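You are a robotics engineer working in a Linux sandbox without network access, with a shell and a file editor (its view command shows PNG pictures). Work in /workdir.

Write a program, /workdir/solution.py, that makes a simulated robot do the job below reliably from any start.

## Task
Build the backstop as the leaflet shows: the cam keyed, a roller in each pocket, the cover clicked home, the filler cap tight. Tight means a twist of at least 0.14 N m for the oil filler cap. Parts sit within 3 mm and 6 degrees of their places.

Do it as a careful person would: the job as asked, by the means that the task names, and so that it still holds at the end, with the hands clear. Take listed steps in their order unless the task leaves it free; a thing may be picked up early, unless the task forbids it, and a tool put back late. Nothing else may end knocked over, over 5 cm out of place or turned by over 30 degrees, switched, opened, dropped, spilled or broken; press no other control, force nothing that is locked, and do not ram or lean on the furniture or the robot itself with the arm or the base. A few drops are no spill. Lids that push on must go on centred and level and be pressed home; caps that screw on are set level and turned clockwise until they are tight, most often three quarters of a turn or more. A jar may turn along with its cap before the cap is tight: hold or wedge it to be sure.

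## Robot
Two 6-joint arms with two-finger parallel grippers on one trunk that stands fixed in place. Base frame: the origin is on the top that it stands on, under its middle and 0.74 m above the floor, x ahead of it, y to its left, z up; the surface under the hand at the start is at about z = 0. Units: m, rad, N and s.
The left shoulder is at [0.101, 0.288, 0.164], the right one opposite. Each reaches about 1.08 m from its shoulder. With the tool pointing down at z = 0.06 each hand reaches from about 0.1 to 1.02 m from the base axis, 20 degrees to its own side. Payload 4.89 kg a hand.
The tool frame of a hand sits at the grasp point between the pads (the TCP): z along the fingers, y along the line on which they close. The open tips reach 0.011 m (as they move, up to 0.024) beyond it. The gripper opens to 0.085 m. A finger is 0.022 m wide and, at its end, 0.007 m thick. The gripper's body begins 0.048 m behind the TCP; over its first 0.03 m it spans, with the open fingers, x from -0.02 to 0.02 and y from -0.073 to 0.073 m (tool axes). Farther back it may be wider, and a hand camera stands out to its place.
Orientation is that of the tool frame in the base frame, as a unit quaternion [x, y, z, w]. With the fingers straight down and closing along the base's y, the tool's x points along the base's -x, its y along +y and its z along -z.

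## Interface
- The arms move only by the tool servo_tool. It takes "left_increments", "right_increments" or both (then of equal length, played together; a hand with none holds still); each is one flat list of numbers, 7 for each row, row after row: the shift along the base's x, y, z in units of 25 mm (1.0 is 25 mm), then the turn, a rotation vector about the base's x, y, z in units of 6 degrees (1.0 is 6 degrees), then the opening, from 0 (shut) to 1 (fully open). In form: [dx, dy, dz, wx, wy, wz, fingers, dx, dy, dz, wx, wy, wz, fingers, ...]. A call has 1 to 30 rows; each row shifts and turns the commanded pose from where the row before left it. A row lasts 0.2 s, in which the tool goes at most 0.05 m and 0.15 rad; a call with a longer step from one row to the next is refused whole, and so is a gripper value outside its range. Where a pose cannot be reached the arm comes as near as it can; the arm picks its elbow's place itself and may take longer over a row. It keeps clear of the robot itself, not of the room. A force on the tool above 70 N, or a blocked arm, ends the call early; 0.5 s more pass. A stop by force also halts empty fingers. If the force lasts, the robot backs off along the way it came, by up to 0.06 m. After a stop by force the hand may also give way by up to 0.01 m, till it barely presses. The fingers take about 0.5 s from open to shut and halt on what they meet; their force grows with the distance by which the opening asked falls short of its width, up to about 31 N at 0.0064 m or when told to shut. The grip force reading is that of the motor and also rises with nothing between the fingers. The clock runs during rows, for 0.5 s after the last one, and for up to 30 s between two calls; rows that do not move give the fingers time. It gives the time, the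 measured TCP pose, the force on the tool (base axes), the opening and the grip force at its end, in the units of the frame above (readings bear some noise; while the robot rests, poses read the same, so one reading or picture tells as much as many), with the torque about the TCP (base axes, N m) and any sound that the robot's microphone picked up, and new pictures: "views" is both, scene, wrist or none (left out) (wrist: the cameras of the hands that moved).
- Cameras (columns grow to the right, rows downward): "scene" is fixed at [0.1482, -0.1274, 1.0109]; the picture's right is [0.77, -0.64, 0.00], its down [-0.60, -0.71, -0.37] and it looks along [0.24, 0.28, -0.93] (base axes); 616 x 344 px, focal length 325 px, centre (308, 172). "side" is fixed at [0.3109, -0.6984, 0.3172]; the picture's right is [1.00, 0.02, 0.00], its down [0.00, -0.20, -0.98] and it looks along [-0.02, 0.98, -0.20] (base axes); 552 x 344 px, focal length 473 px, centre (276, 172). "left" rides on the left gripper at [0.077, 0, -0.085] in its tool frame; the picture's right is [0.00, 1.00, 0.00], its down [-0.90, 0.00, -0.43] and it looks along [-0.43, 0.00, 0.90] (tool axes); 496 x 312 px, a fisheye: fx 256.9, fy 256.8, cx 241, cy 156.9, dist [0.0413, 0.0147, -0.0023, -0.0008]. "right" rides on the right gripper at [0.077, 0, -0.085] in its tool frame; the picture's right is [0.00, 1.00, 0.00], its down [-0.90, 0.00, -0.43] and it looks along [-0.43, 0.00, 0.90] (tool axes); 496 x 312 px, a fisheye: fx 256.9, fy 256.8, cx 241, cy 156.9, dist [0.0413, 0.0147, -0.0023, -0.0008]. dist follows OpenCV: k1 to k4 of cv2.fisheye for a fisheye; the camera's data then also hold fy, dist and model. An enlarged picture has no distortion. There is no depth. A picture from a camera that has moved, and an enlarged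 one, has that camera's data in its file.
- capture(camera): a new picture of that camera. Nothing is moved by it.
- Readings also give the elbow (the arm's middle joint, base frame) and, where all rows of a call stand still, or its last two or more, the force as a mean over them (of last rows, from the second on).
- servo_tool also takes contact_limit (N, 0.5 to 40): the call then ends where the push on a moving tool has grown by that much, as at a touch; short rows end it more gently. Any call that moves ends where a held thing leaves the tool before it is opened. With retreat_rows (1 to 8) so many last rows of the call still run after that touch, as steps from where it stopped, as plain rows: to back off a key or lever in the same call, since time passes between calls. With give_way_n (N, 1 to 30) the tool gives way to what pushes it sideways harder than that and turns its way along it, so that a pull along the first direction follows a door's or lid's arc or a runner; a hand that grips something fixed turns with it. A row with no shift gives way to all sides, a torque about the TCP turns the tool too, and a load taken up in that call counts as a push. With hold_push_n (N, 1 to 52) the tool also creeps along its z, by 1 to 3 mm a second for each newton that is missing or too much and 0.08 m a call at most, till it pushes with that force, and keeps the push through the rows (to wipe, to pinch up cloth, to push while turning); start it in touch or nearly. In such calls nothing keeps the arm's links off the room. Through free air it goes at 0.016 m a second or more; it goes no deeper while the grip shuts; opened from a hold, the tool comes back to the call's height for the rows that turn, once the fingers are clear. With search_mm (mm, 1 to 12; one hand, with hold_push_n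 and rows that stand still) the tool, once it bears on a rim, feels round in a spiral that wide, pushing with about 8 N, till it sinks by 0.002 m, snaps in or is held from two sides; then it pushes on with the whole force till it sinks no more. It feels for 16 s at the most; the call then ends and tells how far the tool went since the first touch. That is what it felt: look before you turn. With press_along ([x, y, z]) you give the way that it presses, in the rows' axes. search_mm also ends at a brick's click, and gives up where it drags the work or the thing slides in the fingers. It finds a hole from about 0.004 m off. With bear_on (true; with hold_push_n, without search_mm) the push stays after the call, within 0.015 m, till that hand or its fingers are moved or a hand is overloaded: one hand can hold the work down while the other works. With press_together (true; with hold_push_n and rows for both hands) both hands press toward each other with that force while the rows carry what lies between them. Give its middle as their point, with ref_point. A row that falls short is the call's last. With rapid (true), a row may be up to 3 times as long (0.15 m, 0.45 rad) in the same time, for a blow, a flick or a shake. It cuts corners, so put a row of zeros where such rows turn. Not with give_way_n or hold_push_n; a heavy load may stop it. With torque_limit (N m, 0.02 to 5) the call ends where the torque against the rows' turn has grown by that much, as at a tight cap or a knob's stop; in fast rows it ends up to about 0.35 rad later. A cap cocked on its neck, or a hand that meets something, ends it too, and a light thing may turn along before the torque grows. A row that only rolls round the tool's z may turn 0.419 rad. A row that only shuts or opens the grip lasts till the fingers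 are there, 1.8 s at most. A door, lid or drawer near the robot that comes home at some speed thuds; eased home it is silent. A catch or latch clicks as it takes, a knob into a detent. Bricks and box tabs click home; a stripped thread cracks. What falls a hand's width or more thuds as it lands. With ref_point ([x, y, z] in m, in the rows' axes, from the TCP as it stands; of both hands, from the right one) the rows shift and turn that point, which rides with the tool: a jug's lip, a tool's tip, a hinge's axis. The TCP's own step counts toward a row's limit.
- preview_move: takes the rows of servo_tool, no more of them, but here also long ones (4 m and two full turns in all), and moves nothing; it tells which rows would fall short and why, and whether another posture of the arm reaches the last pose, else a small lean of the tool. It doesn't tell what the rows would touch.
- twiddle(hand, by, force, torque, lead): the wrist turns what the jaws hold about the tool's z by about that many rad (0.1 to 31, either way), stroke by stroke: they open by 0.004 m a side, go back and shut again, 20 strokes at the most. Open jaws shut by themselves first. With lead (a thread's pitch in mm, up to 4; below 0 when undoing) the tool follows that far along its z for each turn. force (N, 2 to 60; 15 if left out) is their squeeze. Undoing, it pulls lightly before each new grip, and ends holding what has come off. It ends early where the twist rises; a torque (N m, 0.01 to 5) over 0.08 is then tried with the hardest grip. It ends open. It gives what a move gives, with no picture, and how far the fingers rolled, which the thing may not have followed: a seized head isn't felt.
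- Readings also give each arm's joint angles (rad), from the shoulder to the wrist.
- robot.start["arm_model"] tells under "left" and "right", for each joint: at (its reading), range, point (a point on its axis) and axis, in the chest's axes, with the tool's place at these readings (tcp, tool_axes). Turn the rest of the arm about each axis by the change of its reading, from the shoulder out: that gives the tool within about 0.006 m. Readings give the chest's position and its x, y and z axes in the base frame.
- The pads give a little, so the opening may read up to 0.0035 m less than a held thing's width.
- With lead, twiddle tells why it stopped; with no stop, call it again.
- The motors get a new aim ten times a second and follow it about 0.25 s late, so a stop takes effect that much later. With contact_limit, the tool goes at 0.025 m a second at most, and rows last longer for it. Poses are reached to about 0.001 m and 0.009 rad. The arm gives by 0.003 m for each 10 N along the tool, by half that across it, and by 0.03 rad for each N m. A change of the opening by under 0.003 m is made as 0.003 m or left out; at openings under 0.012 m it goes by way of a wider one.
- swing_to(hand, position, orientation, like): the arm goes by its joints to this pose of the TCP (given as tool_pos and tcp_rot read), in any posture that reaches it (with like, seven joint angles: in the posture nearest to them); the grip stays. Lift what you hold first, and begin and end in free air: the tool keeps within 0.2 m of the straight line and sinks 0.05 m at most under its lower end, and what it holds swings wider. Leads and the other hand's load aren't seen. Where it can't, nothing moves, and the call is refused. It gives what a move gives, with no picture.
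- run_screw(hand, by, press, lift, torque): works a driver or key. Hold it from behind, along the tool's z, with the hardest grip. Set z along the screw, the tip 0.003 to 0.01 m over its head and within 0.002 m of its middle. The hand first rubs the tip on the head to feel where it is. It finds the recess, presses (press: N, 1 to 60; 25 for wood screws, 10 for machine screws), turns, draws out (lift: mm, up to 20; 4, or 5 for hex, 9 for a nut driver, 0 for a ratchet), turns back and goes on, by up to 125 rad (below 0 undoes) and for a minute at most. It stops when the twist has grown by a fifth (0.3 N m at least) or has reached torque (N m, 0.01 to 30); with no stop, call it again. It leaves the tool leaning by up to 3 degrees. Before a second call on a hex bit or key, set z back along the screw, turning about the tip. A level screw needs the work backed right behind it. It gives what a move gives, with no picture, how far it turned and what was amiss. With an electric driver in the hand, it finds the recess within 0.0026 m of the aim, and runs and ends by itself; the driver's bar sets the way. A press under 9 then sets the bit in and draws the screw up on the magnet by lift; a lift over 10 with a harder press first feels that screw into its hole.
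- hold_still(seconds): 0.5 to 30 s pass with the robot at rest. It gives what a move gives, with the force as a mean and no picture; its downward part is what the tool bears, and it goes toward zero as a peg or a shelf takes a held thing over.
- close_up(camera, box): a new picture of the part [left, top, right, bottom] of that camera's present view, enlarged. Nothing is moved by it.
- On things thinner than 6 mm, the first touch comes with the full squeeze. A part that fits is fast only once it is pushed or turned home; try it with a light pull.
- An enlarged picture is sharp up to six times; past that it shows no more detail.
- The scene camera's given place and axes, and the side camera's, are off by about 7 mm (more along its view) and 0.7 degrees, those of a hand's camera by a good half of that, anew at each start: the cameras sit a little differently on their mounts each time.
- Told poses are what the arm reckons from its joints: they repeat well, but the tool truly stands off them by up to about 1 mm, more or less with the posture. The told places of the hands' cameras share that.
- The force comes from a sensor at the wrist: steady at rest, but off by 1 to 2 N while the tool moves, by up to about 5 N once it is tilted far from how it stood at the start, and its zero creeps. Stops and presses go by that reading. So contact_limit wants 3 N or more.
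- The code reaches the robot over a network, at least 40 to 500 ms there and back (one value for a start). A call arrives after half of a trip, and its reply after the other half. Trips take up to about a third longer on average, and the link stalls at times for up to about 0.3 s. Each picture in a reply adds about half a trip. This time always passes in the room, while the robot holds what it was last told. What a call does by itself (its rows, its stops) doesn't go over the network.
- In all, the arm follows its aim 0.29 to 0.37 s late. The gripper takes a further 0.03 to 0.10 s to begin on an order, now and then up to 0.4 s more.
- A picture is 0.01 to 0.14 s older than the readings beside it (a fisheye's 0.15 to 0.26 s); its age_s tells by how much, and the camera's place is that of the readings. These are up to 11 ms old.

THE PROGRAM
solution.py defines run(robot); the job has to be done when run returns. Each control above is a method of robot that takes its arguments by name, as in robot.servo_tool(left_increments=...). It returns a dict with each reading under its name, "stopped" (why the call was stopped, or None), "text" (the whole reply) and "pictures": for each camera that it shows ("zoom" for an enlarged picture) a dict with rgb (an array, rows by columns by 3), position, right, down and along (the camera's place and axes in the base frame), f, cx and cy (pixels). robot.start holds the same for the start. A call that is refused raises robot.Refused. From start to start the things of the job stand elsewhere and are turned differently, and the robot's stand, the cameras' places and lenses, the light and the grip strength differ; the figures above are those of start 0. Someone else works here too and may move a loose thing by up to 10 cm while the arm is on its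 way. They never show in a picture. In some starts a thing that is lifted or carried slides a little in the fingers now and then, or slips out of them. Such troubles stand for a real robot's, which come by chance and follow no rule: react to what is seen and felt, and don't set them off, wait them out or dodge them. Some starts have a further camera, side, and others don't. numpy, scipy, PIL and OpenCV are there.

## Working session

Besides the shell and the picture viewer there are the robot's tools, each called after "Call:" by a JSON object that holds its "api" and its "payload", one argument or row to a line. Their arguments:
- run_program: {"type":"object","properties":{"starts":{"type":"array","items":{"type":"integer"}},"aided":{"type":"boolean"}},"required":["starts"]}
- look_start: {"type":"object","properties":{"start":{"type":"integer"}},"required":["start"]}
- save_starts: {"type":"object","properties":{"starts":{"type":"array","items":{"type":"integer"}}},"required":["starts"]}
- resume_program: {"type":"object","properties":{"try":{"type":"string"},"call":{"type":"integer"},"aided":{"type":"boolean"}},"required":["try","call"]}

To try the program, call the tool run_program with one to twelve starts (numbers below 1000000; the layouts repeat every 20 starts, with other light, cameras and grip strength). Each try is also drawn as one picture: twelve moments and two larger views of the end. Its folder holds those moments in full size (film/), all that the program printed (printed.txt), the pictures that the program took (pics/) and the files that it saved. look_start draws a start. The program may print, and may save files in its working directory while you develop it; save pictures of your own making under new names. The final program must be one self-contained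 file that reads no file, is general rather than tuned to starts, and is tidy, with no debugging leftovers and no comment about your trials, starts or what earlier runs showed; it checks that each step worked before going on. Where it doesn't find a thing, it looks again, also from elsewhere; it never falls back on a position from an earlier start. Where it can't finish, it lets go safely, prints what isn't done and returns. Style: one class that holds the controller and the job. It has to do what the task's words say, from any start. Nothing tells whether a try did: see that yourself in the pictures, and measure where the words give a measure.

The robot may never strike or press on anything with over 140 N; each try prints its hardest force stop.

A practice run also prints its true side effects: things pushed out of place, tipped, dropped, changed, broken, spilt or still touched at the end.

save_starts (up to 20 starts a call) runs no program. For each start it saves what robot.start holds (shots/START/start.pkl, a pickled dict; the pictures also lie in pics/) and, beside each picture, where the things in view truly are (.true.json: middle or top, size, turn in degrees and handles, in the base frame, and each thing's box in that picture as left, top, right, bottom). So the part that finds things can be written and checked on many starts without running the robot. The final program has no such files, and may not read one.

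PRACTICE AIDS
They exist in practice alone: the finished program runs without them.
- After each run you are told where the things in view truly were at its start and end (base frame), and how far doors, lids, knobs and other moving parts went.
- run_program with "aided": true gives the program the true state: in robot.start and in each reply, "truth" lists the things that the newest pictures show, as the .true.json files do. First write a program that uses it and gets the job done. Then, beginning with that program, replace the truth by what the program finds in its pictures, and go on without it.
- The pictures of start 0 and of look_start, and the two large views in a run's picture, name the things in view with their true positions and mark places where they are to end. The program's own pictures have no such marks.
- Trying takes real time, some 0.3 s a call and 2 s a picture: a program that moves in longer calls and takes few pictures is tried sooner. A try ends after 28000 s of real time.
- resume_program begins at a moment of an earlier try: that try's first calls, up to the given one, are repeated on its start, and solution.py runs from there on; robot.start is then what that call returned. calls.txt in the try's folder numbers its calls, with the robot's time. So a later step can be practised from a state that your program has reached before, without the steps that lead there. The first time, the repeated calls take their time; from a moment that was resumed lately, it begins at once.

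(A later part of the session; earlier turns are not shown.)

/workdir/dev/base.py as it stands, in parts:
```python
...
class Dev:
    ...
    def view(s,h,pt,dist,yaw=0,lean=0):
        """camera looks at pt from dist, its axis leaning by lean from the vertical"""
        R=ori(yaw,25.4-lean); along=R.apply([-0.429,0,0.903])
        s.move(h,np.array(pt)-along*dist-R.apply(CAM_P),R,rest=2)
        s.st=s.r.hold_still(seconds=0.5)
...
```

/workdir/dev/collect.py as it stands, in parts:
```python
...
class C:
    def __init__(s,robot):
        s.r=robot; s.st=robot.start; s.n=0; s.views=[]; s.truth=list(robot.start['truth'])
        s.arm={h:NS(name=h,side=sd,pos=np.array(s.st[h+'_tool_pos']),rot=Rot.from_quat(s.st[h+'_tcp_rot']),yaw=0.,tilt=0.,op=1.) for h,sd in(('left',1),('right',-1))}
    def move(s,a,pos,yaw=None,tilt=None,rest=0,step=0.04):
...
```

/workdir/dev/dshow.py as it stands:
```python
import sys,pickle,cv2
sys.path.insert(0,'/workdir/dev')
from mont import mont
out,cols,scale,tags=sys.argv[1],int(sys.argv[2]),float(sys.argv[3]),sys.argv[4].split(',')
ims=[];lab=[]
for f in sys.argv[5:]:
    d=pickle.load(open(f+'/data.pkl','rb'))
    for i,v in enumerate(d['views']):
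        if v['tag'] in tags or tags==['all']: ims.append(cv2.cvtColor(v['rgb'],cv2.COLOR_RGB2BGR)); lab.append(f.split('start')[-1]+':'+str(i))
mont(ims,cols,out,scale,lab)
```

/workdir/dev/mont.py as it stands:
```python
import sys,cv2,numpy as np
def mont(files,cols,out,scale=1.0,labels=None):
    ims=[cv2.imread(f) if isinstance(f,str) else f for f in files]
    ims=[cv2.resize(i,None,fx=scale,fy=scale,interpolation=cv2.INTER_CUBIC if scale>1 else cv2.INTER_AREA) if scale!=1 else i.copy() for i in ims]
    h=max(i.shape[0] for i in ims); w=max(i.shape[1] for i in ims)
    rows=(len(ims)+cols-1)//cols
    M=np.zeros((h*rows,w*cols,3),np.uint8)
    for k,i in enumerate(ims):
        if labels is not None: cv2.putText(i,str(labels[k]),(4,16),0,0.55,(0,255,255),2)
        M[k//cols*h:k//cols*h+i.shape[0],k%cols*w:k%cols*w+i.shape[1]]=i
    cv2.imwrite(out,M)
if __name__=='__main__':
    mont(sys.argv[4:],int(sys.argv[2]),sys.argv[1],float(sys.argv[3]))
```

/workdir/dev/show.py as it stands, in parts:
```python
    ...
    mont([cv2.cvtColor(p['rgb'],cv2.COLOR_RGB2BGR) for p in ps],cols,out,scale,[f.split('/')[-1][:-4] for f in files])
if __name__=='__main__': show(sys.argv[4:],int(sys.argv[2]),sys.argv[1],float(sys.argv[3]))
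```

Call:
{"api": "run_program", "payload": {
  "starts": [17,48,69,90,103,126,151,173],
  "aided": true
}}

```text
start 17: the program ran to its end; ended at 114 s after 66 calls; force stops 0; side effects: none; picture: runs/016_start17/film.png
truly, at the start (base frame, m): star cam middle [0.179, 0.183, 0.017], turned 11.0 degrees; black shaft key middle [0.43, 0.215, 0.022], turned -90.0 degrees; clutch roller middle [0.158, -0.182, 0.013], turned 45.0 degrees; clutch roller middle [0.26, 0.045, 0.013], turned 54.0 degrees; clutch roller middle [0.486, -0.073, 0.013], turned -79.0 degrees; clutch roller middle [0.517, 0.04, 0.013], turned -124.0 degrees; clutch roller middle [0.271, 0.002, 0.013], turned -24.0 degrees; backstop cover middle [0.324, 0.39, 0.014], turned -47.0 degrees; oil filler cap middle [0.511, 0.164, 0.012], turned 126.0 degrees; backstop leaflet middle [0.655, 0.125, 0.133], turned -92.0 degrees; wire brush middle [0.66, 0.495, 0.02], turned -110.0 degrees; masking tape middle [0.64, -0.305, 0.013], turned -90.0 degrees
truly, at the end (base frame, m): star cam middle [0.179, 0.183, 0.017], turned 11.0 degrees; black shaft key middle [0.43, 0.215, 0.022], turned -90.0 degrees; clutch roller middle [0.158, -0.182, 0.013], turned 45.0 degrees; clutch roller middle [0.26, 0.045, 0.013], turned 54.0 degrees; clutch roller middle [0.486, -0.073, 0.013], turned -79.0 degrees; clutch roller middle [0.517, 0.04, 0.013], turned -124.0 degrees; clutch roller middle [0.271, 0.002, 0.013], turned -24.0 degrees; backstop cover middle [0.324, 0.39, 0.014], turned -47.0 degrees; oil filler cap middle [0.511, 0.164, 0.012], turned 126.0 degrees; wire brush middle [0.66, 0.495, 0.02], turned -110.0 degrees

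start 48: the program ran to its end; ended at 118 s after 66 calls; force stops 0; side effects: none; picture: runs/016_start48/film.png
truly, at the start (base frame, m): star cam middle [0.325, 0.185, 0.017], turned -17.0 degrees; black shaft key middle [0.43, 0.115, 0.022], turned -90.0 degrees; clutch roller middle [0.269, -0.08, 0.013], turned -18.0 degrees; clutch roller middle [0.334, 0.103, 0.013], turned 78.0 degrees; clutch roller middle [0.4, -0.237, 0.013], turned -38.0 degrees; clutch roller middle [0.371, -0.402, 0.013], turned -17.0 degrees; clutch roller middle [0.348, -0.225, 0.013], turned -52.0 degrees; backstop cover middle [0.46, 0.31, 0.014], turned 63.0 degrees; oil filler cap middle [0.287, -0.173, 0.012], turned 42.0 degrees; backstop leaflet middle [0.642, 0.007, 0.133], turned -90.0 degrees; masking tape middle [0.64, -0.405, 0.013], turned -90.0 degrees; wire brush middle [0.66, 0.395, 0.02], turned -110.0 degrees
truly, at the end (base frame, m): star cam middle [0.325, 0.185, 0.017], turned -17.0 degrees; black shaft key middle [0.43, 0.115, 0.022], turned -90.0 degrees; clutch roller middle [0.269, -0.08, 0.013], turned -18.0 degrees; clutch roller middle [0.334, 0.103, 0.013], turned 78.0 degrees; clutch roller middle [0.4, -0.237, 0.013], turned -38.0 degrees; clutch roller middle [0.371, -0.402, 0.013], turned -17.0 degrees; clutch roller middle [0.348, -0.225, 0.013], turned -52.0 degrees; backstop cover middle [0.46, 0.31, 0.014], turned 63.0 degrees; oil filler cap middle [0.287, -0.173, 0.012], turned 42.0 degrees; masking tape middle [0.64, -0.405, 0.013], turned -90.0 degrees; wire brush middle [0.66, 0.395, 0.02], turned -110.0 degrees
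OFF right [ 0.40717338 -0.404       0.14052084] 0 25.45 [-0.0029 -0.0008  0.0004] 0.004 []

start 69: the program ran to its end; ended at 128 s after 66 calls; force stops 0; side effects: none; picture: runs/016_start69/film.png
truly, at the start (base frame, m): star cam middle [0.492, 0.034, 0.017], turned 84.0 degrees; black shaft key middle [0.43, 0.215, 0.022], turned -90.0 degrees; clutch roller middle [0.464, 0.093, 0.013], turned 23.0 degrees; clutch roller middle [0.236, 0.123, 0.013], turned 57.0 degrees; clutch roller middle [0.425, -0.13, 0.013], turned 31.0 degrees; clutch roller middle [0.377, -0.092, 0.013], turned 54.0 degrees; clutch roller middle [0.291, 0.001, 0.013], turned 7.0 degrees; backstop cover middle [0.451, 0.462, 0.014], turned 22.0 degrees; oil filler cap middle [0.471, 0.167, 0.012], turned 18.0 degrees; backstop leaflet middle [0.65, 0.082, 0.133], turned -89.0 degrees; wire brush middle [0.66, 0.495, 0.02], turned -110.0 degrees; masking tape middle [0.64, -0.305, 0.013], turned -90.0 degrees
truly, at the end (base frame, m): star cam middle [0.492, 0.034, 0.017], turned 84.0 degrees; black shaft key middle [0.43, 0.215, 0.022], turned -90.0 degrees; clutch roller middle [0.464, 0.093, 0.013], turned 23.0 degrees; clutch roller middle [0.236, 0.123, 0.013], turned 57.0 degrees; clutch roller middle [0.425, -0.13, 0.013], turned 31.0 degrees; clutch roller middle [0.377, -0.092, 0.013], turned 54.0 degrees; clutch roller middle [0.291, 0.001, 0.013], turned 7.0 degrees; backstop cover middle [0.451, 0.462, 0.014], turned 22.0 degrees; oil filler cap middle [0.471, 0.167, 0.012], turned 18.0 degrees; wire brush middle [0.66, 0.495, 0.02], turned -110.0 degrees

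start 90: the program ran to its end; ended at 122 s after 66 calls; force stops 0; side effects: none; picture: runs/016_start90/film.png
truly, at the start (base frame, m): star cam middle [0.375, -0.009, 0.017], turned 45.0 degrees; black shaft key middle [0.43, 0.215, 0.022], turned -90.0 degrees; clutch roller middle [0.226, 0.198, 0.013], turned 123.0 degrees; clutch roller middle [0.482, -0.201, 0.013], turned 50.0 degrees; clutch roller middle [0.307, 0.2, 0.013], turned -89.0 degrees; clutch roller middle [0.481, 0.052, 0.013], turned 174.0 degrees; clutch roller middle [0.272, -0.108, 0.013], turned 127.0 degrees; backstop cover middle [0.497, 0.402, 0.014], turned 127.0 degrees; oil filler cap middle [0.259, 0.137, 0.012], turned -170.0 degrees; backstop leaflet middle [0.618, 0.088, 0.133], turned -88.0 degrees; wire brush middle [0.66, 0.495, 0.02], turned -110.0 degrees; masking tape middle [0.64, -0.305, 0.013], turned -90.0 degrees
truly, at the end (base frame, m): star cam middle [0.375, -0.009, 0.017], turned 45.0 degrees; black shaft key middle [0.43, 0.215, 0.022], turned -90.0 degrees; clutch roller middle [0.226, 0.198, 0.013], turned 123.0 degrees; clutch roller middle [0.482, -0.201, 0.013], turned 50.0 degrees; clutch roller middle [0.307, 0.2, 0.013], turned -89.0 degrees; clutch roller middle [0.481, 0.052, 0.013], turned 174.0 degrees; clutch roller middle [0.272, -0.108, 0.013], turned 127.0 degrees; backstop cover middle [0.497, 0.402, 0.014], turned 127.0 degrees; oil filler cap middle [0.259, 0.137, 0.012], turned -170.0 degrees; wire brush middle [0.66, 0.495, 0.02], turned -110.0 degrees

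start 103: the program ran to its end; ended at 134 s after 66 calls; force stops 0; side effects: none; picture: runs/016_start103/film.png
truly, at the start (base frame, m): star cam middle [0.223, 0.086, 0.017], turned -95.0 degrees; black shaft key middle [0.43, 0.215, 0.022], turned -90.0 degrees; clutch roller middle [0.525, 0.065, 0.013], turned 70.0 degrees; clutch roller middle [0.463, 0.024, 0.013], turned -137.0 degrees; clutch roller middle [0.496, -0.091, 0.013], turned 13.0 degrees; clutch roller middle [0.489, 0.064, 0.013], turned -159.0 degrees; clutch roller middle [0.171, -0.095, 0.013], turned 157.0 degrees; backstop cover middle [0.48, 0.383, 0.014], turned -8.0 degrees; oil filler cap middle [0.229, -0.064, 0.012], turned 175.0 degrees; masking tape middle [0.64, -0.305, 0.013], turned -90.0 degrees; backstop leaflet middle [0.656, 0.03, 0.133], turned -88.0 degrees; wire brush middle [0.66, 0.495, 0.02], turned -110.0 degrees
truly, at the end (base frame, m): star cam middle [0.223, 0.086, 0.017], turned -95.0 degrees; black shaft key middle [0.43, 0.215, 0.022], turned -90.0 degrees; clutch roller middle [0.525, 0.065, 0.013], turned 70.0 degrees; clutch roller middle [0.463, 0.024, 0.013], turned -137.0 degrees; clutch roller middle [0.496, -0.091, 0.013], turned 13.0 degrees; clutch roller middle [0.489, 0.064, 0.013], turned -159.0 degrees; clutch roller middle [0.171, -0.095, 0.013], turned 157.0 degrees; backstop cover middle [0.48, 0.383, 0.014], turned -8.0 degrees; oil filler cap middle [0.229, -0.064, 0.012], turned 175.0 degrees; wire brush middle [0.66, 0.495, 0.02], turned -110.0 degrees

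start 126: the program ran to its end; ended at 123 s after 66 calls; force stops 0; side effects: none; picture: runs/016_start126/film.png
truly, at the start (base frame, m): star cam middle [0.352, 0.269, 0.017], turned -56.0 degrees; black shaft key middle [0.43, 0.215, 0.022], turned -90.0 degrees; clutch roller middle [0.386, 0.192, 0.013], turned 123.0 degrees; clutch roller middle [0.359, -0.298, 0.013], turned -15.0 degrees; clutch roller middle [0.51, 0.137, 0.013], turned -158.0 degrees; clutch roller middle [0.24, -0.199, 0.013], turned -53.0 degrees; clutch roller middle [0.487, 0.077, 0.013], turned 141.0 degrees; backstop cover middle [0.474, 0.356, 0.014], turned 161.0 degrees; oil filler cap middle [0.209, 0.172, 0.012], turned 13.0 degrees; backstop leaflet middle [0.641, 0.063, 0.133], turned -89.0 degrees; wire brush middle [0.66, 0.495, 0.02], turned -110.0 degrees; masking tape middle [0.64, -0.305, 0.013], turned -90.0 degrees; layshaft gear middle [0.5, 0.932, 0.038], turned -90.0 degrees
truly, at the end (base frame, m): star cam middle [0.352, 0.269, 0.017], turned -56.0 degrees; black shaft key middle [0.43, 0.215, 0.022], turned -90.0 degrees; clutch roller middle [0.386, 0.192, 0.013], turned 123.0 degrees; clutch roller middle [0.359, -0.298, 0.013], turned -15.0 degrees; clutch roller middle [0.51, 0.137, 0.013], turned -158.0 degrees; clutch roller middle [0.24, -0.199, 0.013], turned -53.0 degrees; clutch roller middle [0.487, 0.077, 0.013], turned 141.0 degrees; backstop cover middle [0.474, 0.356, 0.014], turned 161.0 degrees; oil filler cap middle [0.209, 0.172, 0.012], turned 13.0 degrees; wire brush middle [0.66, 0.495, 0.02], turned -110.0 degrees

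start 151: the program ran to its end; ended at 128 s after 66 calls; force stops 0; side effects: none; picture: runs/016_start151/film.png
truly, at the start (base frame, m): star cam middle [0.218, 0.168, 0.017], turned 46.0 degrees; black shaft key middle [0.38, 0.165, 0.022], turned -90.0 degrees; clutch roller middle [0.368, 0.194, 0.013], turned -27.0 degrees; clutch roller middle [0.366, -0.167, 0.013], turned -55.0 degrees; clutch roller middle [0.32, -0.204, 0.013], turned -13.0 degrees; clutch roller middle [0.426, -0.207, 0.013], turned 30.0 degrees; clutch roller middle [0.163, -0.137, 0.013], turned 17.0 degrees; backstop cover middle [0.28, 0.309, 0.014], turned 152.0 degrees; oil filler cap middle [0.455, -0.122, 0.012], turned 130.0 degrees; masking tape middle [0.59, -0.355, 0.013], turned -90.0 degrees; backstop leaflet middle [0.605, 0.036, 0.133], turned -87.0 degrees; wire brush middle [0.61, 0.445, 0.02], turned -110.0 degrees
truly, at the end (base frame, m): star cam middle [0.218, 0.168, 0.017], turned 46.0 degrees; black shaft key middle [0.38, 0.165, 0.022], turned -90.0 degrees; clutch roller middle [0.368, 0.194, 0.013], turned -27.0 degrees; clutch roller middle [0.366, -0.167, 0.013], turned -55.0 degrees; clutch roller middle [0.32, -0.204, 0.013], turned -13.0 degrees; clutch roller middle [0.426, -0.207, 0.013], turned 30.0 degrees; clutch roller middle [0.163, -0.137, 0.013], turned 17.0 degrees; backstop cover middle [0.28, 0.309, 0.014], turned 152.0 degrees; oil filler cap middle [0.455, -0.122, 0.012], turned 130.0 degrees; wire brush middle [0.61, 0.445, 0.02], turned -110.0 degrees; masking tape middle [0.59, -0.355, 0.013], turned -90.0 degrees

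start 173: the program ran to its end; ended at 130 s after 66 calls; force stops 0; side effects: none; picture: runs/016_start173/film.png
truly, at the start (base frame, m): star cam middle [0.34, 0.238, 0.017], turned 89.0 degrees; black shaft key middle [0.43, 0.215, 0.022], turned -90.0 degrees; clutch roller middle [0.136, -0.165, 0.013], turned -41.0 degrees; clutch roller middle [0.51, 0.214, 0.013], turned -138.0 degrees; clutch roller middle [0.436, -0.199, 0.013], turned 89.0 degrees; clutch roller middle [0.38, -0.224, 0.013], turned 161.0 degrees; clutch roller middle [0.221, -0.057, 0.013], turned 17.0 degrees; backstop cover middle [0.454, 0.306, 0.014], turned -102.0 degrees; oil filler cap middle [0.484, -0.101, 0.012], turned 99.0 degrees; backstop leaflet middle [0.649, 0.036, 0.133], turned -87.0 degrees; masking tape middle [0.64, -0.305, 0.013], turned -90.0 degrees; wire brush middle [0.66, 0.495, 0.02], turned -110.0 degrees
truly, at the end (base frame, m): star cam middle [0.34, 0.238, 0.017], turned 89.0 degrees; black shaft key middle [0.43, 0.215, 0.022], turned -90.0 degrees; clutch roller middle [0.136, -0.165, 0.013], turned -41.0 degrees; clutch roller middle [0.51, 0.214, 0.013], turned -138.0 degrees; clutch roller middle [0.436, -0.199, 0.013], turned 89.0 degrees; clutch roller middle [0.38, -0.224, 0.013], turned 161.0 degrees; clutch roller middle [0.221, -0.057, 0.013], turned 17.0 degrees; backstop cover middle [0.454, 0.306, 0.014], turned -102.0 degrees; oil filler cap middle [0.484, -0.101, 0.012], turned 99.0 degrees; wire brush middle [0.66, 0.495, 0.02], turned -110.0 degrees
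```

```bash
cd /workdir; cat runs/016_start*/printed.txt; python dev/dshow.py dev/a.png 9 0.37 cam,key,roller,cover,cap runs/016_start*
```

```text
OFF right [ 0.40717338 -0.404       0.14052084] 0 25.45 [-0.0029 -0.0008  0.0004] 0.004 []
```

View /workdir/dev/a.png

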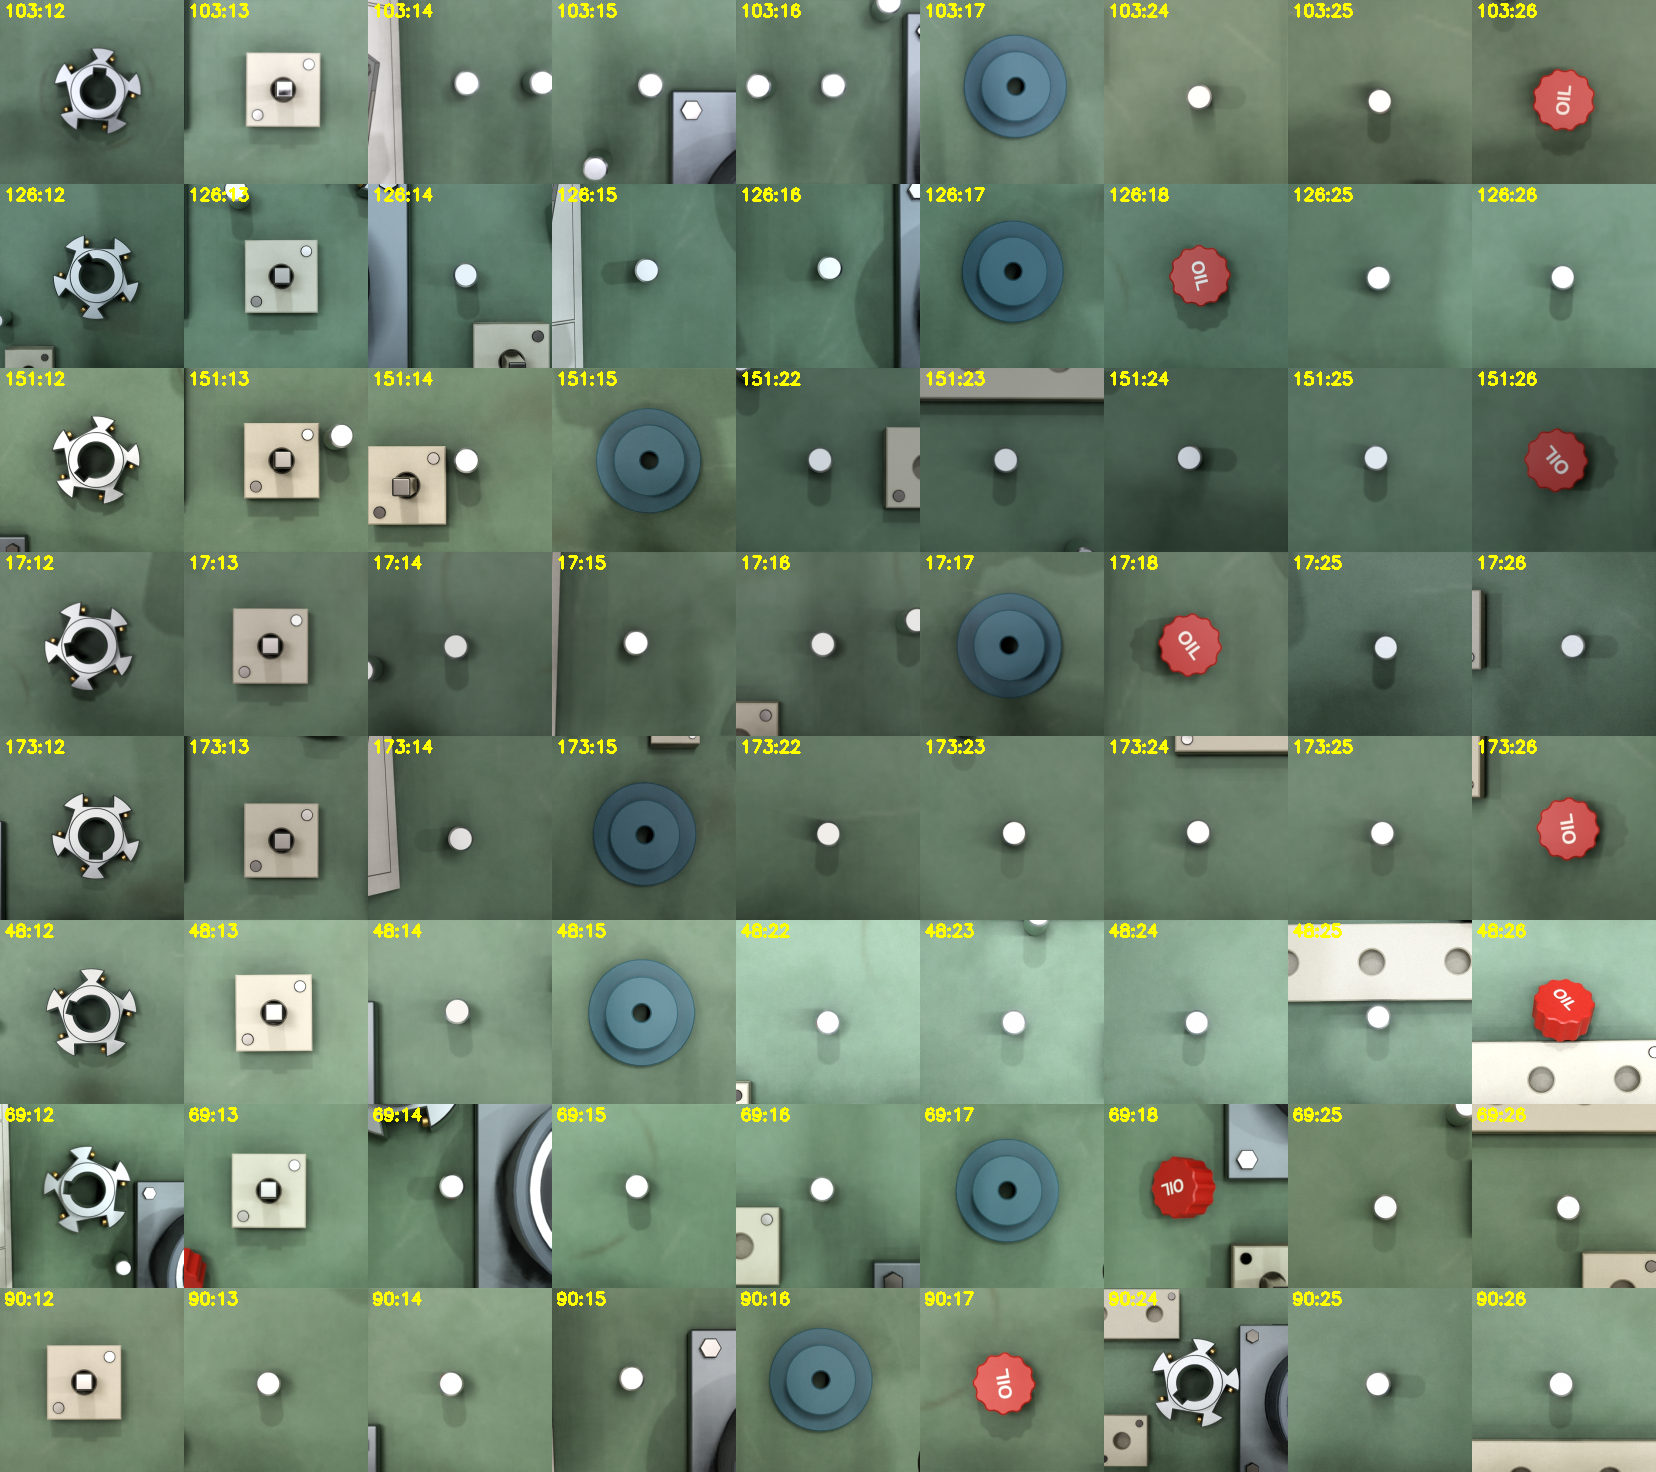

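```bash
cd /workdir; cat > dev/vis.py <<'E'
import numpy as np, cv2, pickle, glob
from types import SimpleNamespace as NS
from scipy.spatial.transform import Rotation
from scipy.optimize import least_squares
from scipy.ndimage import map_coordinates
MM=0.001
def arc(r,z,n=48,a0=0.,a1=360.):
    a=np.radians(a0+(np.arange(n)+.5)/n*(a1-a0)); N=np.exp(1j*a)
    return [(r*MM*u,u,z*MM) for u in N]
def line(p,q,z,n=6):
    d=(q-p)/abs(q-p)
    return [((p+(q-p)*(k+.5)/n)*MM,-1j*d,z*MM) for k in range(n)]
def turned(o,deg):
    t=np.exp(1j*np.radians(deg)); return [(p*t,n*t,z) for p,n,z in o]
def xyz(p,z): p=np.asarray(p); return np.stack([p.real,p.imag,np.real(z)+0*p.real],-1)
def project(view,P,cal=None):
    cal=view.arm.cal if cal is None else cal
    q=((P-view.tool)@view.axes.T-cal[:3])@Rotation.from_rotvec(cal[3:]).as_matrix().T
    return view.centre+view.f*q[...,:2]/q[...,2:]
def top_view(view,c,half,z,res,img=None):
    g=np.arange(-round(half/res),round(half/res)+1)*res; grid=c+g[:,None]+1j*g
    uv=project(view,xyz(grid,z)).astype(np.float32)
    return cv2.remap(view.image if img is None else img,uv[...,0],uv[...,1],cv2.INTER_LINEAR,borderMode=cv2.BORDER_REPLICATE),grid,uv
def edge_field(img):
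    g=cv2.Sobel(img,cv2.CV_32F,0,1)/8+1j*cv2.Sobel(img,cv2.CV_32F,1,0)/8
    e=(g*g).mean(2); m=abs(e)
    return e/(m+max(0.01,6*np.median(m)))
def match(view,outline,c,half,res,angles=(0,)):
    p,n,z=np.array(outline).T; z=z.real; k=int(abs(p).max()/res)+2; scores=0
    for level in np.unique(z):
        img,grid,uv=top_view(view,c,half+k*res,level,res); F=edge_field(img); F=cv2.GaussianBlur(np.dstack([F.real,F.imag]).astype(np.float32),(0,0),0.7)
        S=[]
        for a in angles:
            t=np.exp(1j*np.radians(a)); q=p[z==level]*t/res; w=(n[z==level]*t)**2; T=np.zeros((2*k+1,2*k+1,2),np.float32)
            np.add.at(T,(np.rint(q.real).astype(int)+k,np.rint(q.imag).astype(int)+k),np.c_[w.real,w.imag])
            S.append(cv2.matchTemplate(F,T,cv2.TM_CCORR))
        scores=scores+np.array(S)/len(p)
    return scores.max(0),grid[k:-k,k:-k],np.array(angles)[scores.argmax(0)]
def find_edges(view,P,N,reach):
    uv=project(view,P); t=project(view,P+xyz(1j*N,0)*1e-4)-uv; n=t[:,::-1]*[1,-1]/np.linalg.norm(t,axis=1)[:,None]
    s=np.arange(-reach-1,reach+1.01,0.5); Q=(uv[:,None]+n[:,None]*s[:,None]).astype(np.float32)
    v=np.stack([map_coordinates(view.image[...,k],[Q[...,1],Q[...,0]],order=1,mode='nearest') for k in range(3)],-1)
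    d=np.sqrt(((v[:,2:]-v[:,:-2])**2).mean(2)); k=d[:,1:-1].argmax(1)+1; i=np.arange(len(k)); a,b,c=d[i,k-1],d[i,k],d[i,k+1]
    off=s[k+1]+0.5*np.clip(0.5*(a-c)/np.minimum(a-2*b+c,-1e-9),-1,1)
    ok=(b>0.2)&(b>=a)&(b>=c)&((uv>reach)&(uv<np.array(view.image.shape[1::-1])-reach)).all(1)
    return uv+n*off[:,None],n*ok[:,None],ok
def mkview(v,arm):
    axes=Rotation.from_matrix([v['right'],v['down'],v['along']]).as_matrix()
    return NS(rgb=v['rgb'],image=cv2.GaussianBlur(np.sqrt(v['rgb']+np.float32(4)),(0,0),0.8),f=v['f'],centre=np.array([v['cx'],v['cy']])-.5,axes=axes,tool=np.array(v['tool_pos']),arm=arm,tag=v['tag'],target=v['target'],truth=v['truth'],yaw=v['yaw'],tilt=v['tilt'])
def load(run):
    d=pickle.load(open(run+'/data.pkl','rb')); arms={h:NS(name=h,cal=np.array([0,-.0332,-.1094,0,0,0.])) for h in('left','right')}
    return [mkview(v,arms[v['hand']]) for v in d['views']],arms,d
RACE=arc(35.9,44,60)+arc(40.2,44,60); SHAFT=arc(11.35,55.5,30)
HOUSING=RACE+SHAFT
def calibrate(arm,views,c0):
    prior=arm.cal.copy(); p,n,z=np.array(HOUSING).T; z=z.real; seen=[]; sc=[]
    for v in views:
        S,grid,_=match(v,RACE,c0,0.025,0.0005); seen.append(project(v,xyz(grid.flat[S.argmax()]+p,z))); sc.append(S.max())
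    x=np.r_[prior,c0.real,c0.imag,0]
    P=lambda x:xyz(p+complex(*x[6:8]),z+x[8])
    pr=lambda x:np.r_[(x[:6]-prior)*[100,100,100,100,100,100],x[8]*1000]
    x=least_squares(lambda x:np.concatenate([(project(v,P(x),x[:6])-s)[::10].ravel() for v,s in zip(views,seen)]+[pr(x)]),x,loss='soft_l1',x_scale=1e-3).x
    for reach in(4,3,2,1.5):
        arm.cal=x[:6]; E=[find_edges(v,P(x),n,reach) for v in views]
        miss=lambda x:[((project(v,P(x),x[:6])-q)*m).sum(1) for v,(q,m,ok) in zip(views,E)]
        x=least_squares(lambda x:np.concatenate(miss(x)+[pr(x)]),x,loss='soft_l1',f_scale=0.4,x_scale=1e-3).x
    arm.cal=x[:6]; arm.housing=complex(*x[6:8]); arm.floor=x[8]
    return np.round(sc,2),[round(float(np.mean((abs(r)<0.8)&e[2])),2) for r,e in zip(miss(x),E)],x-np.r_[prior,0,0,0]
RUNS=sorted(glob.glob('runs/01[56]_start*'))
if __name__=='__main__':
    import time; np.set_printoptions(precision=2,suppress=True,linewidth=200); out={}
    for run in RUNS:
        views,arms,d=load(run)
        for h,a in arms.items():
            t=time.time(); r=calibrate(a,[v for v in views if v.tag=='housing' and v.arm is a],complex(*d['H'][:2])+0.004)
            print(run[-8:],h[0],r[0],r[1],r[2][:6]*1000,(r[2][6:]-np.r_[d['H'][:2],0])*1000,round(time.time()-t,1)); out[run,h]=(a.cal,a.housing,a.floor)
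    pickle.dump(out,open('dev/cals.pkl','wb'))
E
python dev/vis.py
```

```text
_start27 l [0.93 0.85 0.84 0.94 0.9  0.83] [0.93, 0.92, 0.94, 0.73, 0.87, 0.91] [ 0.1  -1.85  1.04 -4.93  5.3  -7.11] [0.09 0.01 0.82] 0.2
_start27 r [0.96 0.73 0.9  0.96 0.91 0.94] [0.95, 0.85, 0.71, 0.87, 0.81, 0.97] [0.82 1.69 0.57 6.03 7.25 0.99] [-0.03 -0.11  0.07] 0.2
_start38 l [0.73 0.83 0.73 0.75 0.72 0.69] [0.97, 0.98, 0.9, 0.87, 0.85, 0.97] [ 1.85 -1.27  4.48  1.68 -2.73 -1.83] [0.08 0.19 0.21] 0.2
_start38 r [0.67 0.6  0.7  0.69 0.56 0.86] [0.9, 0.89, 0.86, 0.7, 0.61, 0.71] [-0.18 -3.25 -4.78  2.13  3.9  -9.42] [1.06 0.38 0.65] 0.2
start103 l [0.8  0.68 0.71 0.84 0.76 0.72] [0.64, 0.73, 0.81, 0.69, 0.62, 0.78] [-5.22  0.67 -4.06 10.44 -5.53 26.84] [ 0.12 -0.39  0.85] 0.2
start103 r [0.96 0.77 0.93 0.97 0.91 0.97] [0.69, 0.81, 0.88, 0.75, 0.93, 0.73] [ 0.85 -1.97 -1.12 -1.13 -1.22 -6.65] [-0.13  0.1   0.68] 0.1
start126 l [0.69 0.71 0.69 0.7  0.64 0.67] [0.93, 0.91, 0.91, 0.95, 0.87, 0.97] [-4.77  2.45 -7.29  0.01 -7.59 28.33] [ 0.3  -0.92  0.73] 0.2
start126 r [0.76 0.69 0.76 0.82 0.72 0.82] [0.71, 0.85, 0.81, 0.68, 0.94, 0.96] [ 1.11  1.67 -3.48 -4.47  0.36  6.23] [-0.02 -0.12  0.26] 0.2
start151 l [0.96 0.93 0.92 0.97 0.84 0.93] [0.96, 0.93, 0.91, 0.97, 0.89, 0.97] [-3.09  1.75  0.29 -2.3   1.08 -2.84] [0.25 0.16 0.53] 0.1
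start151 r [0.91 0.76 0.86 0.94 0.89 0.93] [0.93, 0.85, 0.79, 0.71, 0.87, 0.82] [ 2.04 -0.09  2.66  0.79 -5.43  0.18] [-0.17 -0.36  0.32] 0.2
_start17 l [0.97 0.96 0.9  0.96 0.84 0.95] [0.74, 0.65, 0.89, 0.86, 0.85, 0.83] [ 2.72 -0.69  0.9   4.97  0.38 -9.59] [0.15 0.01 0.67] 0.2
_start17 r [0.85 0.58 0.77 0.87 0.71 0.86] [0.66, 0.79, 0.65, 0.79, 0.79, 0.86] [-4.36 -0.52 -2.76  1.27 -7.01 20.22] [-0.04 -0.08  0.53] 0.2
start173 l [0.87 0.96 0.89 0.9  0.74 0.94] [0.97, 0.97, 0.95, 0.98, 0.93, 0.97] [-0.56 -5.42 -2.8   3.02  4.48 -1.05] [-0.03  0.37  0.69] 0.2
start173 r [0.97 0.79 0.92 0.97 0.9  0.96] [0.96, 0.78, 0.89, 0.91, 0.97, 0.89] [ 0.39 -1.33 -0.07  1.94  4.11 -4.53] [-0.08  0.07  0.23] 0.1
_start48 l [0.67 0.74 0.74 0.66 0.66 0.66] [0.98, 0.97, 0.61, 0.97, 0.9, 0.95] [ 2.7  -0.66  5.4   0.52  0.96 -4.19] [-0.85  0.47 -0.1 ] 0.2
_start48 r [0.63 0.59 0.68 0.66 0.6  0.72] [0.87, 0.79, 0.95, 0.99, 0.79, 0.96] [  0.92  -2.66  -5.99   1.44   3.36 -10.79] [-0.24 -0.07  0.8 ] 0.2
_start69 l [0.9  0.72 0.68 0.88 0.73 0.7 ] [0.64, 0.84, 0.75, 0.62, 0.74, 0.81] [ 2.93  2.48 -2.86  6.65 -2.1   3.43] [ 0.6  -0.12  0.88] 0.2
_start69 r [0.94 0.75 0.85 0.97 0.83 0.9 ] [0.98, 0.81, 0.95, 0.98, 0.94, 0.97] [-0.44 -3.37 -0.04  0.59  4.63  7.23] [0.16 0.08 0.71] 0.2
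_start90 l [0.85 0.81 0.79 0.85 0.71 0.8 ] [0.85, 0.96, 0.71, 0.84, 0.88, 0.87] [ 3.17 -0.09 -3.11  2.44 -3.47  1.16] [ 0.21 -0.03  0.63] 0.2
_start90 r [0.94 0.76 0.87 0.95 0.8  0.92] [0.97, 0.85, 0.95, 0.97, 0.93, 0.95] [ 2.07 -0.28  0.91 -4.99  4.75 -3.27] [-0.07 -0.02  0.25] 0.2
```

```bash
cd /workdir; cat > dev/t1.py <<'E'
import sys; sys.path.insert(0,'dev')
from vis import *
from mont import mont
cals=pickle.load(open('dev/cals.pkl','rb'))
rows=[]
for run,h in (('runs/016_start103','left'),('runs/015_start38','right'),('runs/016_start151','left')):
    views,arms,d=load(run); a=arms[h]; a.cal,c,fl=cals[run,h]
    for v in [v for v in views if v.tag=='housing' and v.arm is a][:4]:
        ang=np.radians(np.arange(0,360,1.0)); r=np.arange(33,49,0.1)*MM
        P=xyz(c+r[:,None]*np.exp(1j*ang),0.044+fl); uv=project(v,P).astype(np.float32)
        im=cv2.remap(v.rgb[...,::-1].copy(),uv[...,0],uv[...,1],cv2.INTER_LINEAR)
        for rr in(35.9,40.2): im[int(round((rr-33)/0.1)),::6]=(0,0,255)
        rows.append(im)
mont(rows,4,'dev/a.png',1.15)
E
python dev/t1.py
```

```text
(no output)
```

View /workdir/dev/a.png

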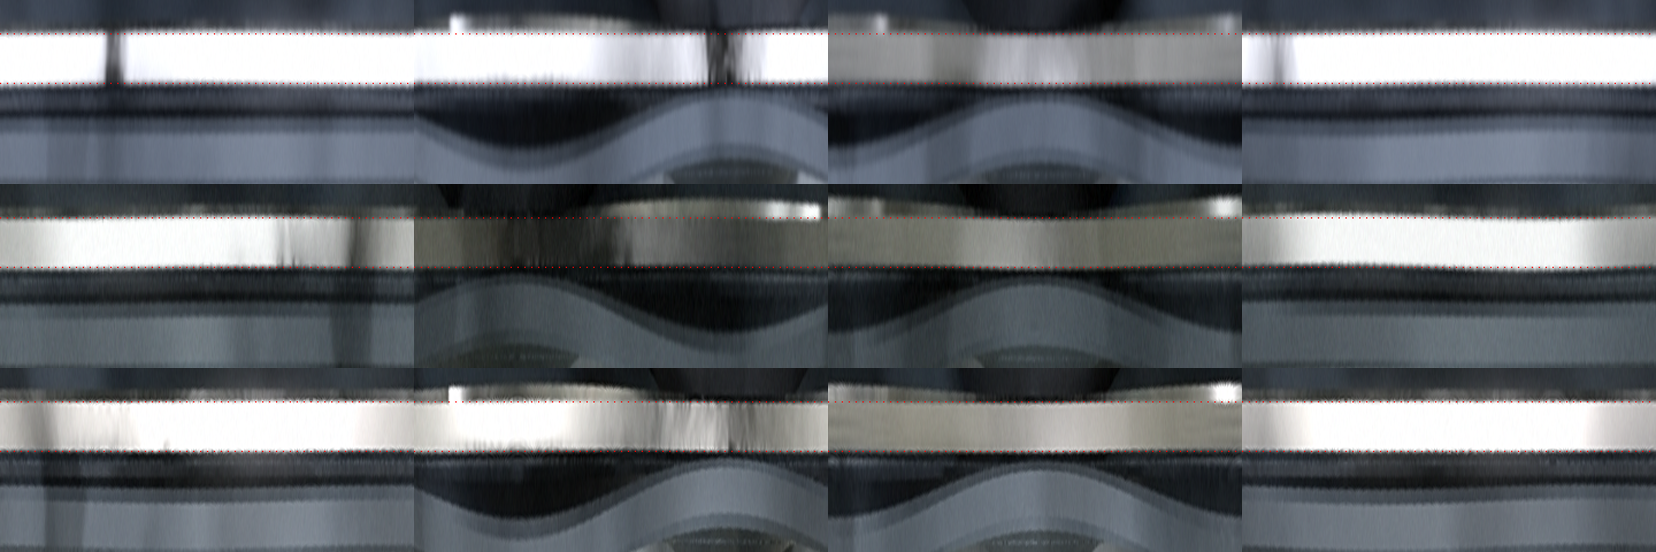

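```bash
cd /workdir; cat > dev/t2.py <<'E'
import sys; sys.path.insert(0,'dev')
from vis import *
from mont import mont
cals=pickle.load(open('dev/cals.pkl','rb'))
def ld(run):
    views,arms,d=load(run)
    for h,a in arms.items(): a.cal,a.housing,a.floor=cals[run,h]
    return views,arms,d
def fit(view,o,c,deg,reaches=(4,2.5,1.5),turn=True):
    p,n,z=np.array(o).T; x=np.array([c.real,c.imag,np.radians(deg)]); z=z.real+view.arm.floor
    P=lambda x:xyz(complex(*x[:2])+p*np.exp(1j*x[2]),z)
    for reach in reaches:
        q,m,ok=find_edges(view,P(x),n*np.exp(1j*x[2]),reach); x0=x
        miss=lambda x:((project(view,P(x))-q)*m).sum(1)
        x=least_squares(lambda x:np.r_[miss(x),(x-x0)*[10,10,1 if turn else 1e3]],x,loss='soft_l1',f_scale=0.5,x_scale=[1e-3,1e-3,0.03]).x
    return complex(*x[:2]),np.degrees(x[2]),np.mean(ok&(abs(miss(x))<1)),miss(x)
if __name__=='__main__':
  acc=[];accb=[];accc=[];acck=[];accr=[]
  for run in RUNS:
    views,arms,d=ld(run)
    for v in views:
        if v.tag=='cam':
            hub=arc(19.3,34)+arc(13.3,34)
            S,grid,_=match(v,hub,complex(*v.target[:2]),0.01,0.0003); c=grid.flat[S.argmax()]
            c,_,q,_=fit(v,hub,c,0,turn=False)
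            ty=[t for t in d['truth'] if 'cam' in t['name']][0]['yaw']-90
            g=(np.arange(-400,401))*1e-4; G=c+(g[None,:]-1j*g[:,None])*np.exp(1j*np.radians(ty))
            acc.append([cv2.remap(v.rgb[...,::-1].copy(),*project(v,xyz(G,z+v.arm.floor)).astype(np.float32).transpose(2,0,1),cv2.INTER_CUBIC) for z in(0.018,0.034)])
            print(run,np.round((c-complex(*v.target[:2]))*1000,2),S.max().round(2),q)
  im=[acc[1][0].copy(),acc[1][1].copy()]
  for i in im:
    for k in range(0,801,50): cv2.line(i,(k,0),(k,800),(0,255,255) if k%100==0 else (255,128,0),1) if k%100==0 else None; cv2.line(i,(0,k),(800,k),(0,255,255),1) if k%100==0 else None
  mont(im,2,'dev/a.png',1)
E
python dev/t2.py
```

```text
runs/015_start27 (0.86+0.75j) 0.86 0.9375
runs/015_start38 (1.05+0.17j) 0.88 0.9479166666666666
runs/016_start103 (0.71-0.45j) 0.88 0.9479166666666666
runs/016_start126 (0.74-0.03j) 0.88 0.9375
runs/016_start151 (-0.29+0.33j) 0.89 0.9375
runs/016_start17 (-0.29+0.35j) 0.89 0.9479166666666666
runs/016_start173 (-0.53+0.41j) 0.89 0.9375
runs/016_start48 (-0.03+0.77j) 0.89 0.9375
runs/016_start69 (0.03+0.29j) 0.89 0.9375
runs/016_start90 (-0.63+0.99j) 0.89 0.9479166666666666
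```

View /workdir/dev/a.png

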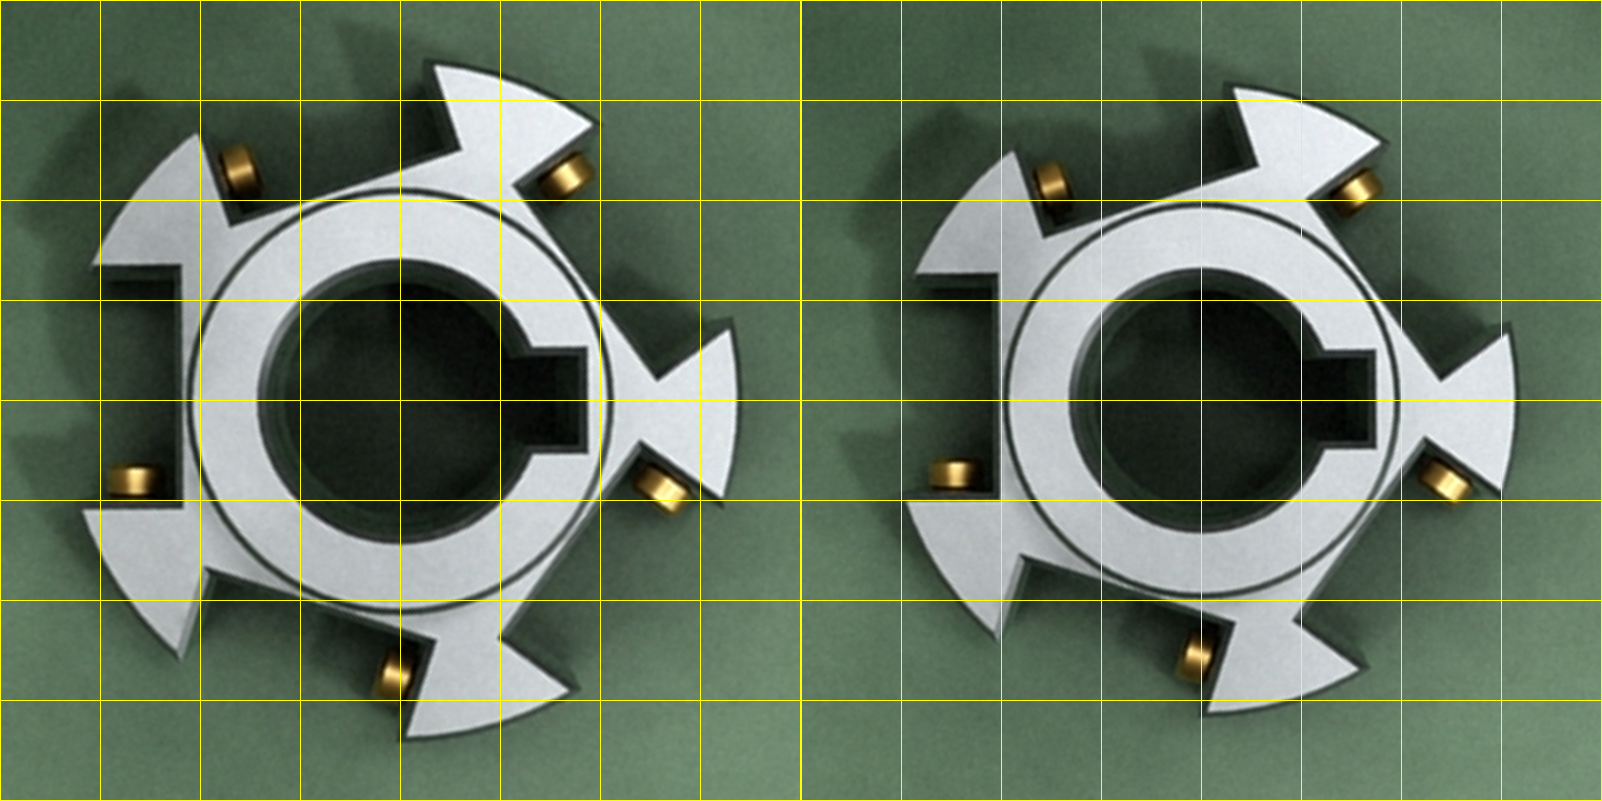

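```bash
cd /workdir; cat > dev/t3.py <<'E'
import sys; sys.path.insert(0,'dev')
from t2 import *
def rect(v,c,z,half=0.02,n=400,deg=0):
    g=(np.arange(n+1)-n/2)*2*half/n; G=c+(g[None,:]-1j*g[:,None])*np.exp(1j*np.radians(deg))
    i=cv2.remap(v.rgb[...,::-1].copy(),*project(v,xyz(G,z+v.arm.floor)).astype(np.float32).transpose(2,0,1),cv2.INTER_CUBIC)
    for k in range(0,n+1,n//8): i[k,::4]=(0,255,255); i[::4,k]=(0,255,255)
    return i
def radii(v,c,z,r0,r1):
    r=np.arange(r0,r1,0.05); uv=project(v,xyz(c+r[:,None]*MM*np.exp(1j*np.radians(np.arange(360))),z+v.arm.floor)).astype(np.float32)
    p=np.median(cv2.remap(v.image,uv[...,0],uv[...,1],1),1); g=np.abs(np.gradient(p,axis=0)).mean(1)
    return [(round(r[i],2),round(float(g[i]),2)) for i in range(1,len(r)-1) if g[i]>g[i-1] and g[i]>=g[i+1] and g[i]>0.03]
if __name__=='__main__':
  ims=[]
  for run in RUNS[1:4]:
    views,arms,d=ld(run)
    for v in views:
        t=complex(*v.target[:2])
        if v.tag=='cover':
            o=arc(26,27)+arc(42,7); S,grid,_=match(v,o,t,0.01,0.0003); c,_,q,_=fit(v,o,grid.flat[S.argmax()],0,turn=False); print('cover',[(float(a),b) for a,b in radii(v,c,.027,3,30)+radii(v,c,.007,35,46)])
        if v.tag=='roller' and v.target[2]>.01:
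            o=arc(5.3,26); S,grid,_=match(v,o,t,0.01,0.0002); c,_,q,_=fit(v,o,grid.flat[S.argmax()],0,turn=False); print('roller',[(float(a),b) for a,b in radii(v,c,.026,3,9)])
        if run==RUNS[1]:
            if v.tag=='key': ims+=[rect(v,t,0.04,.008),rect(v,t,0.016)]
            if v.tag=='cap': ims+=[rect(v,t,0.023)]
            if v.tag=='roller' and v.target[2]<.01: ims+=[rect(v,t,0.006)]
    if run==RUNS[1]:
        ims+=[rect(views[11],arms['left'].housing,.0555,.016)]
  for run,k in(('runs/016_start48',26),('runs/016_start69',18)):
    views,arms,d=ld(run); v=views[k]; ims+=[rect(v,complex(*v.target[:2]),0.015)]
  views,arms,d=ld(RUNS[0]); ims+=[rect(views[15],complex(*views[15].target[:2]),0.04,.008)]
  mont(ims,4,'dev/a.png',1)
E
python dev/t3.py
```

```text
cover [(5.25, 0.03), (5.45, 0.13), (5.8, 0.16), (6.3, 0.3), (7.05, 0.14), (7.15, 0.15), (7.4, 0.18), (24.95, 0.05), (25.4, 0.09), (25.65, 0.06), (26.0, 0.14), (26.3, 0.03), (40.7, 0.04), (41.0, 0.05), (41.2, 0.04), (41.5, 0.09), (41.6, 0.09), (41.8, 0.07), (42.05, 0.06), (42.15, 0.06), (42.3, 0.06)]
roller [(5.15, 0.63), (5.85, 0.11), (6.05, 0.12)]
roller [(5.15, 0.68), (6.1, 0.21), (6.85, 0.04)]
roller [(5.15, 0.59), (5.9, 0.13), (6.05, 0.12)]
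roller [(5.05, 0.49), (5.2, 0.38), (5.35, 0.41), (5.9, 0.31), (6.3, 0.06)]
roller [(5.3, 0.34), (5.9, 0.22), (6.05, 0.19)]
roller [(5.25, 0.37), (6.05, 0.2)]
roller [(5.2, 0.38), (5.85, 0.15), (6.1, 0.19), (6.25, 0.17)]
cover [(5.55, 0.12), (5.8, 0.13), (6.45, 0.15), (6.7, 0.09), (7.3, 0.17), (24.85, 0.08), (25.25, 0.09), (26.1, 0.07), (26.3, 0.03), (26.45, 0.03), (40.7, 0.08), (41.6, 0.06), (42.15, 0.06), (42.3, 0.06)]
roller [(5.15, 0.46), (5.65, 0.09), (6.15, 0.24)]
roller [(5.2, 0.6), (6.1, 0.16)]
roller [(5.15, 0.65), (5.8, 0.09), (6.05, 0.17), (6.2, 0.06)]
roller [(5.05, 0.54), (5.55, 0.4), (6.0, 0.06), (6.35, 0.04)]
roller [(5.0, 0.55), (5.15, 0.33), (5.35, 0.63), (5.8, 0.14), (5.95, 0.19), (6.25, 0.12), (6.8, 0.03), (7.9, 0.03)]
cover [(3.5, 0.04), (3.65, 0.04), (5.7, 0.09), (5.8, 0.12), (6.25, 0.32), (6.35, 0.31), (6.85, 0.09), (7.0, 0.07), (7.4, 0.2), (25.45, 0.13), (41.2, 0.09), (41.5, 0.05), (42.2, 0.04), (42.5, 0.05)]
roller [(5.2, 0.57), (5.85, 0.12), (6.2, 0.11)]
roller [(5.2, 0.52), (6.05, 0.2)]
```

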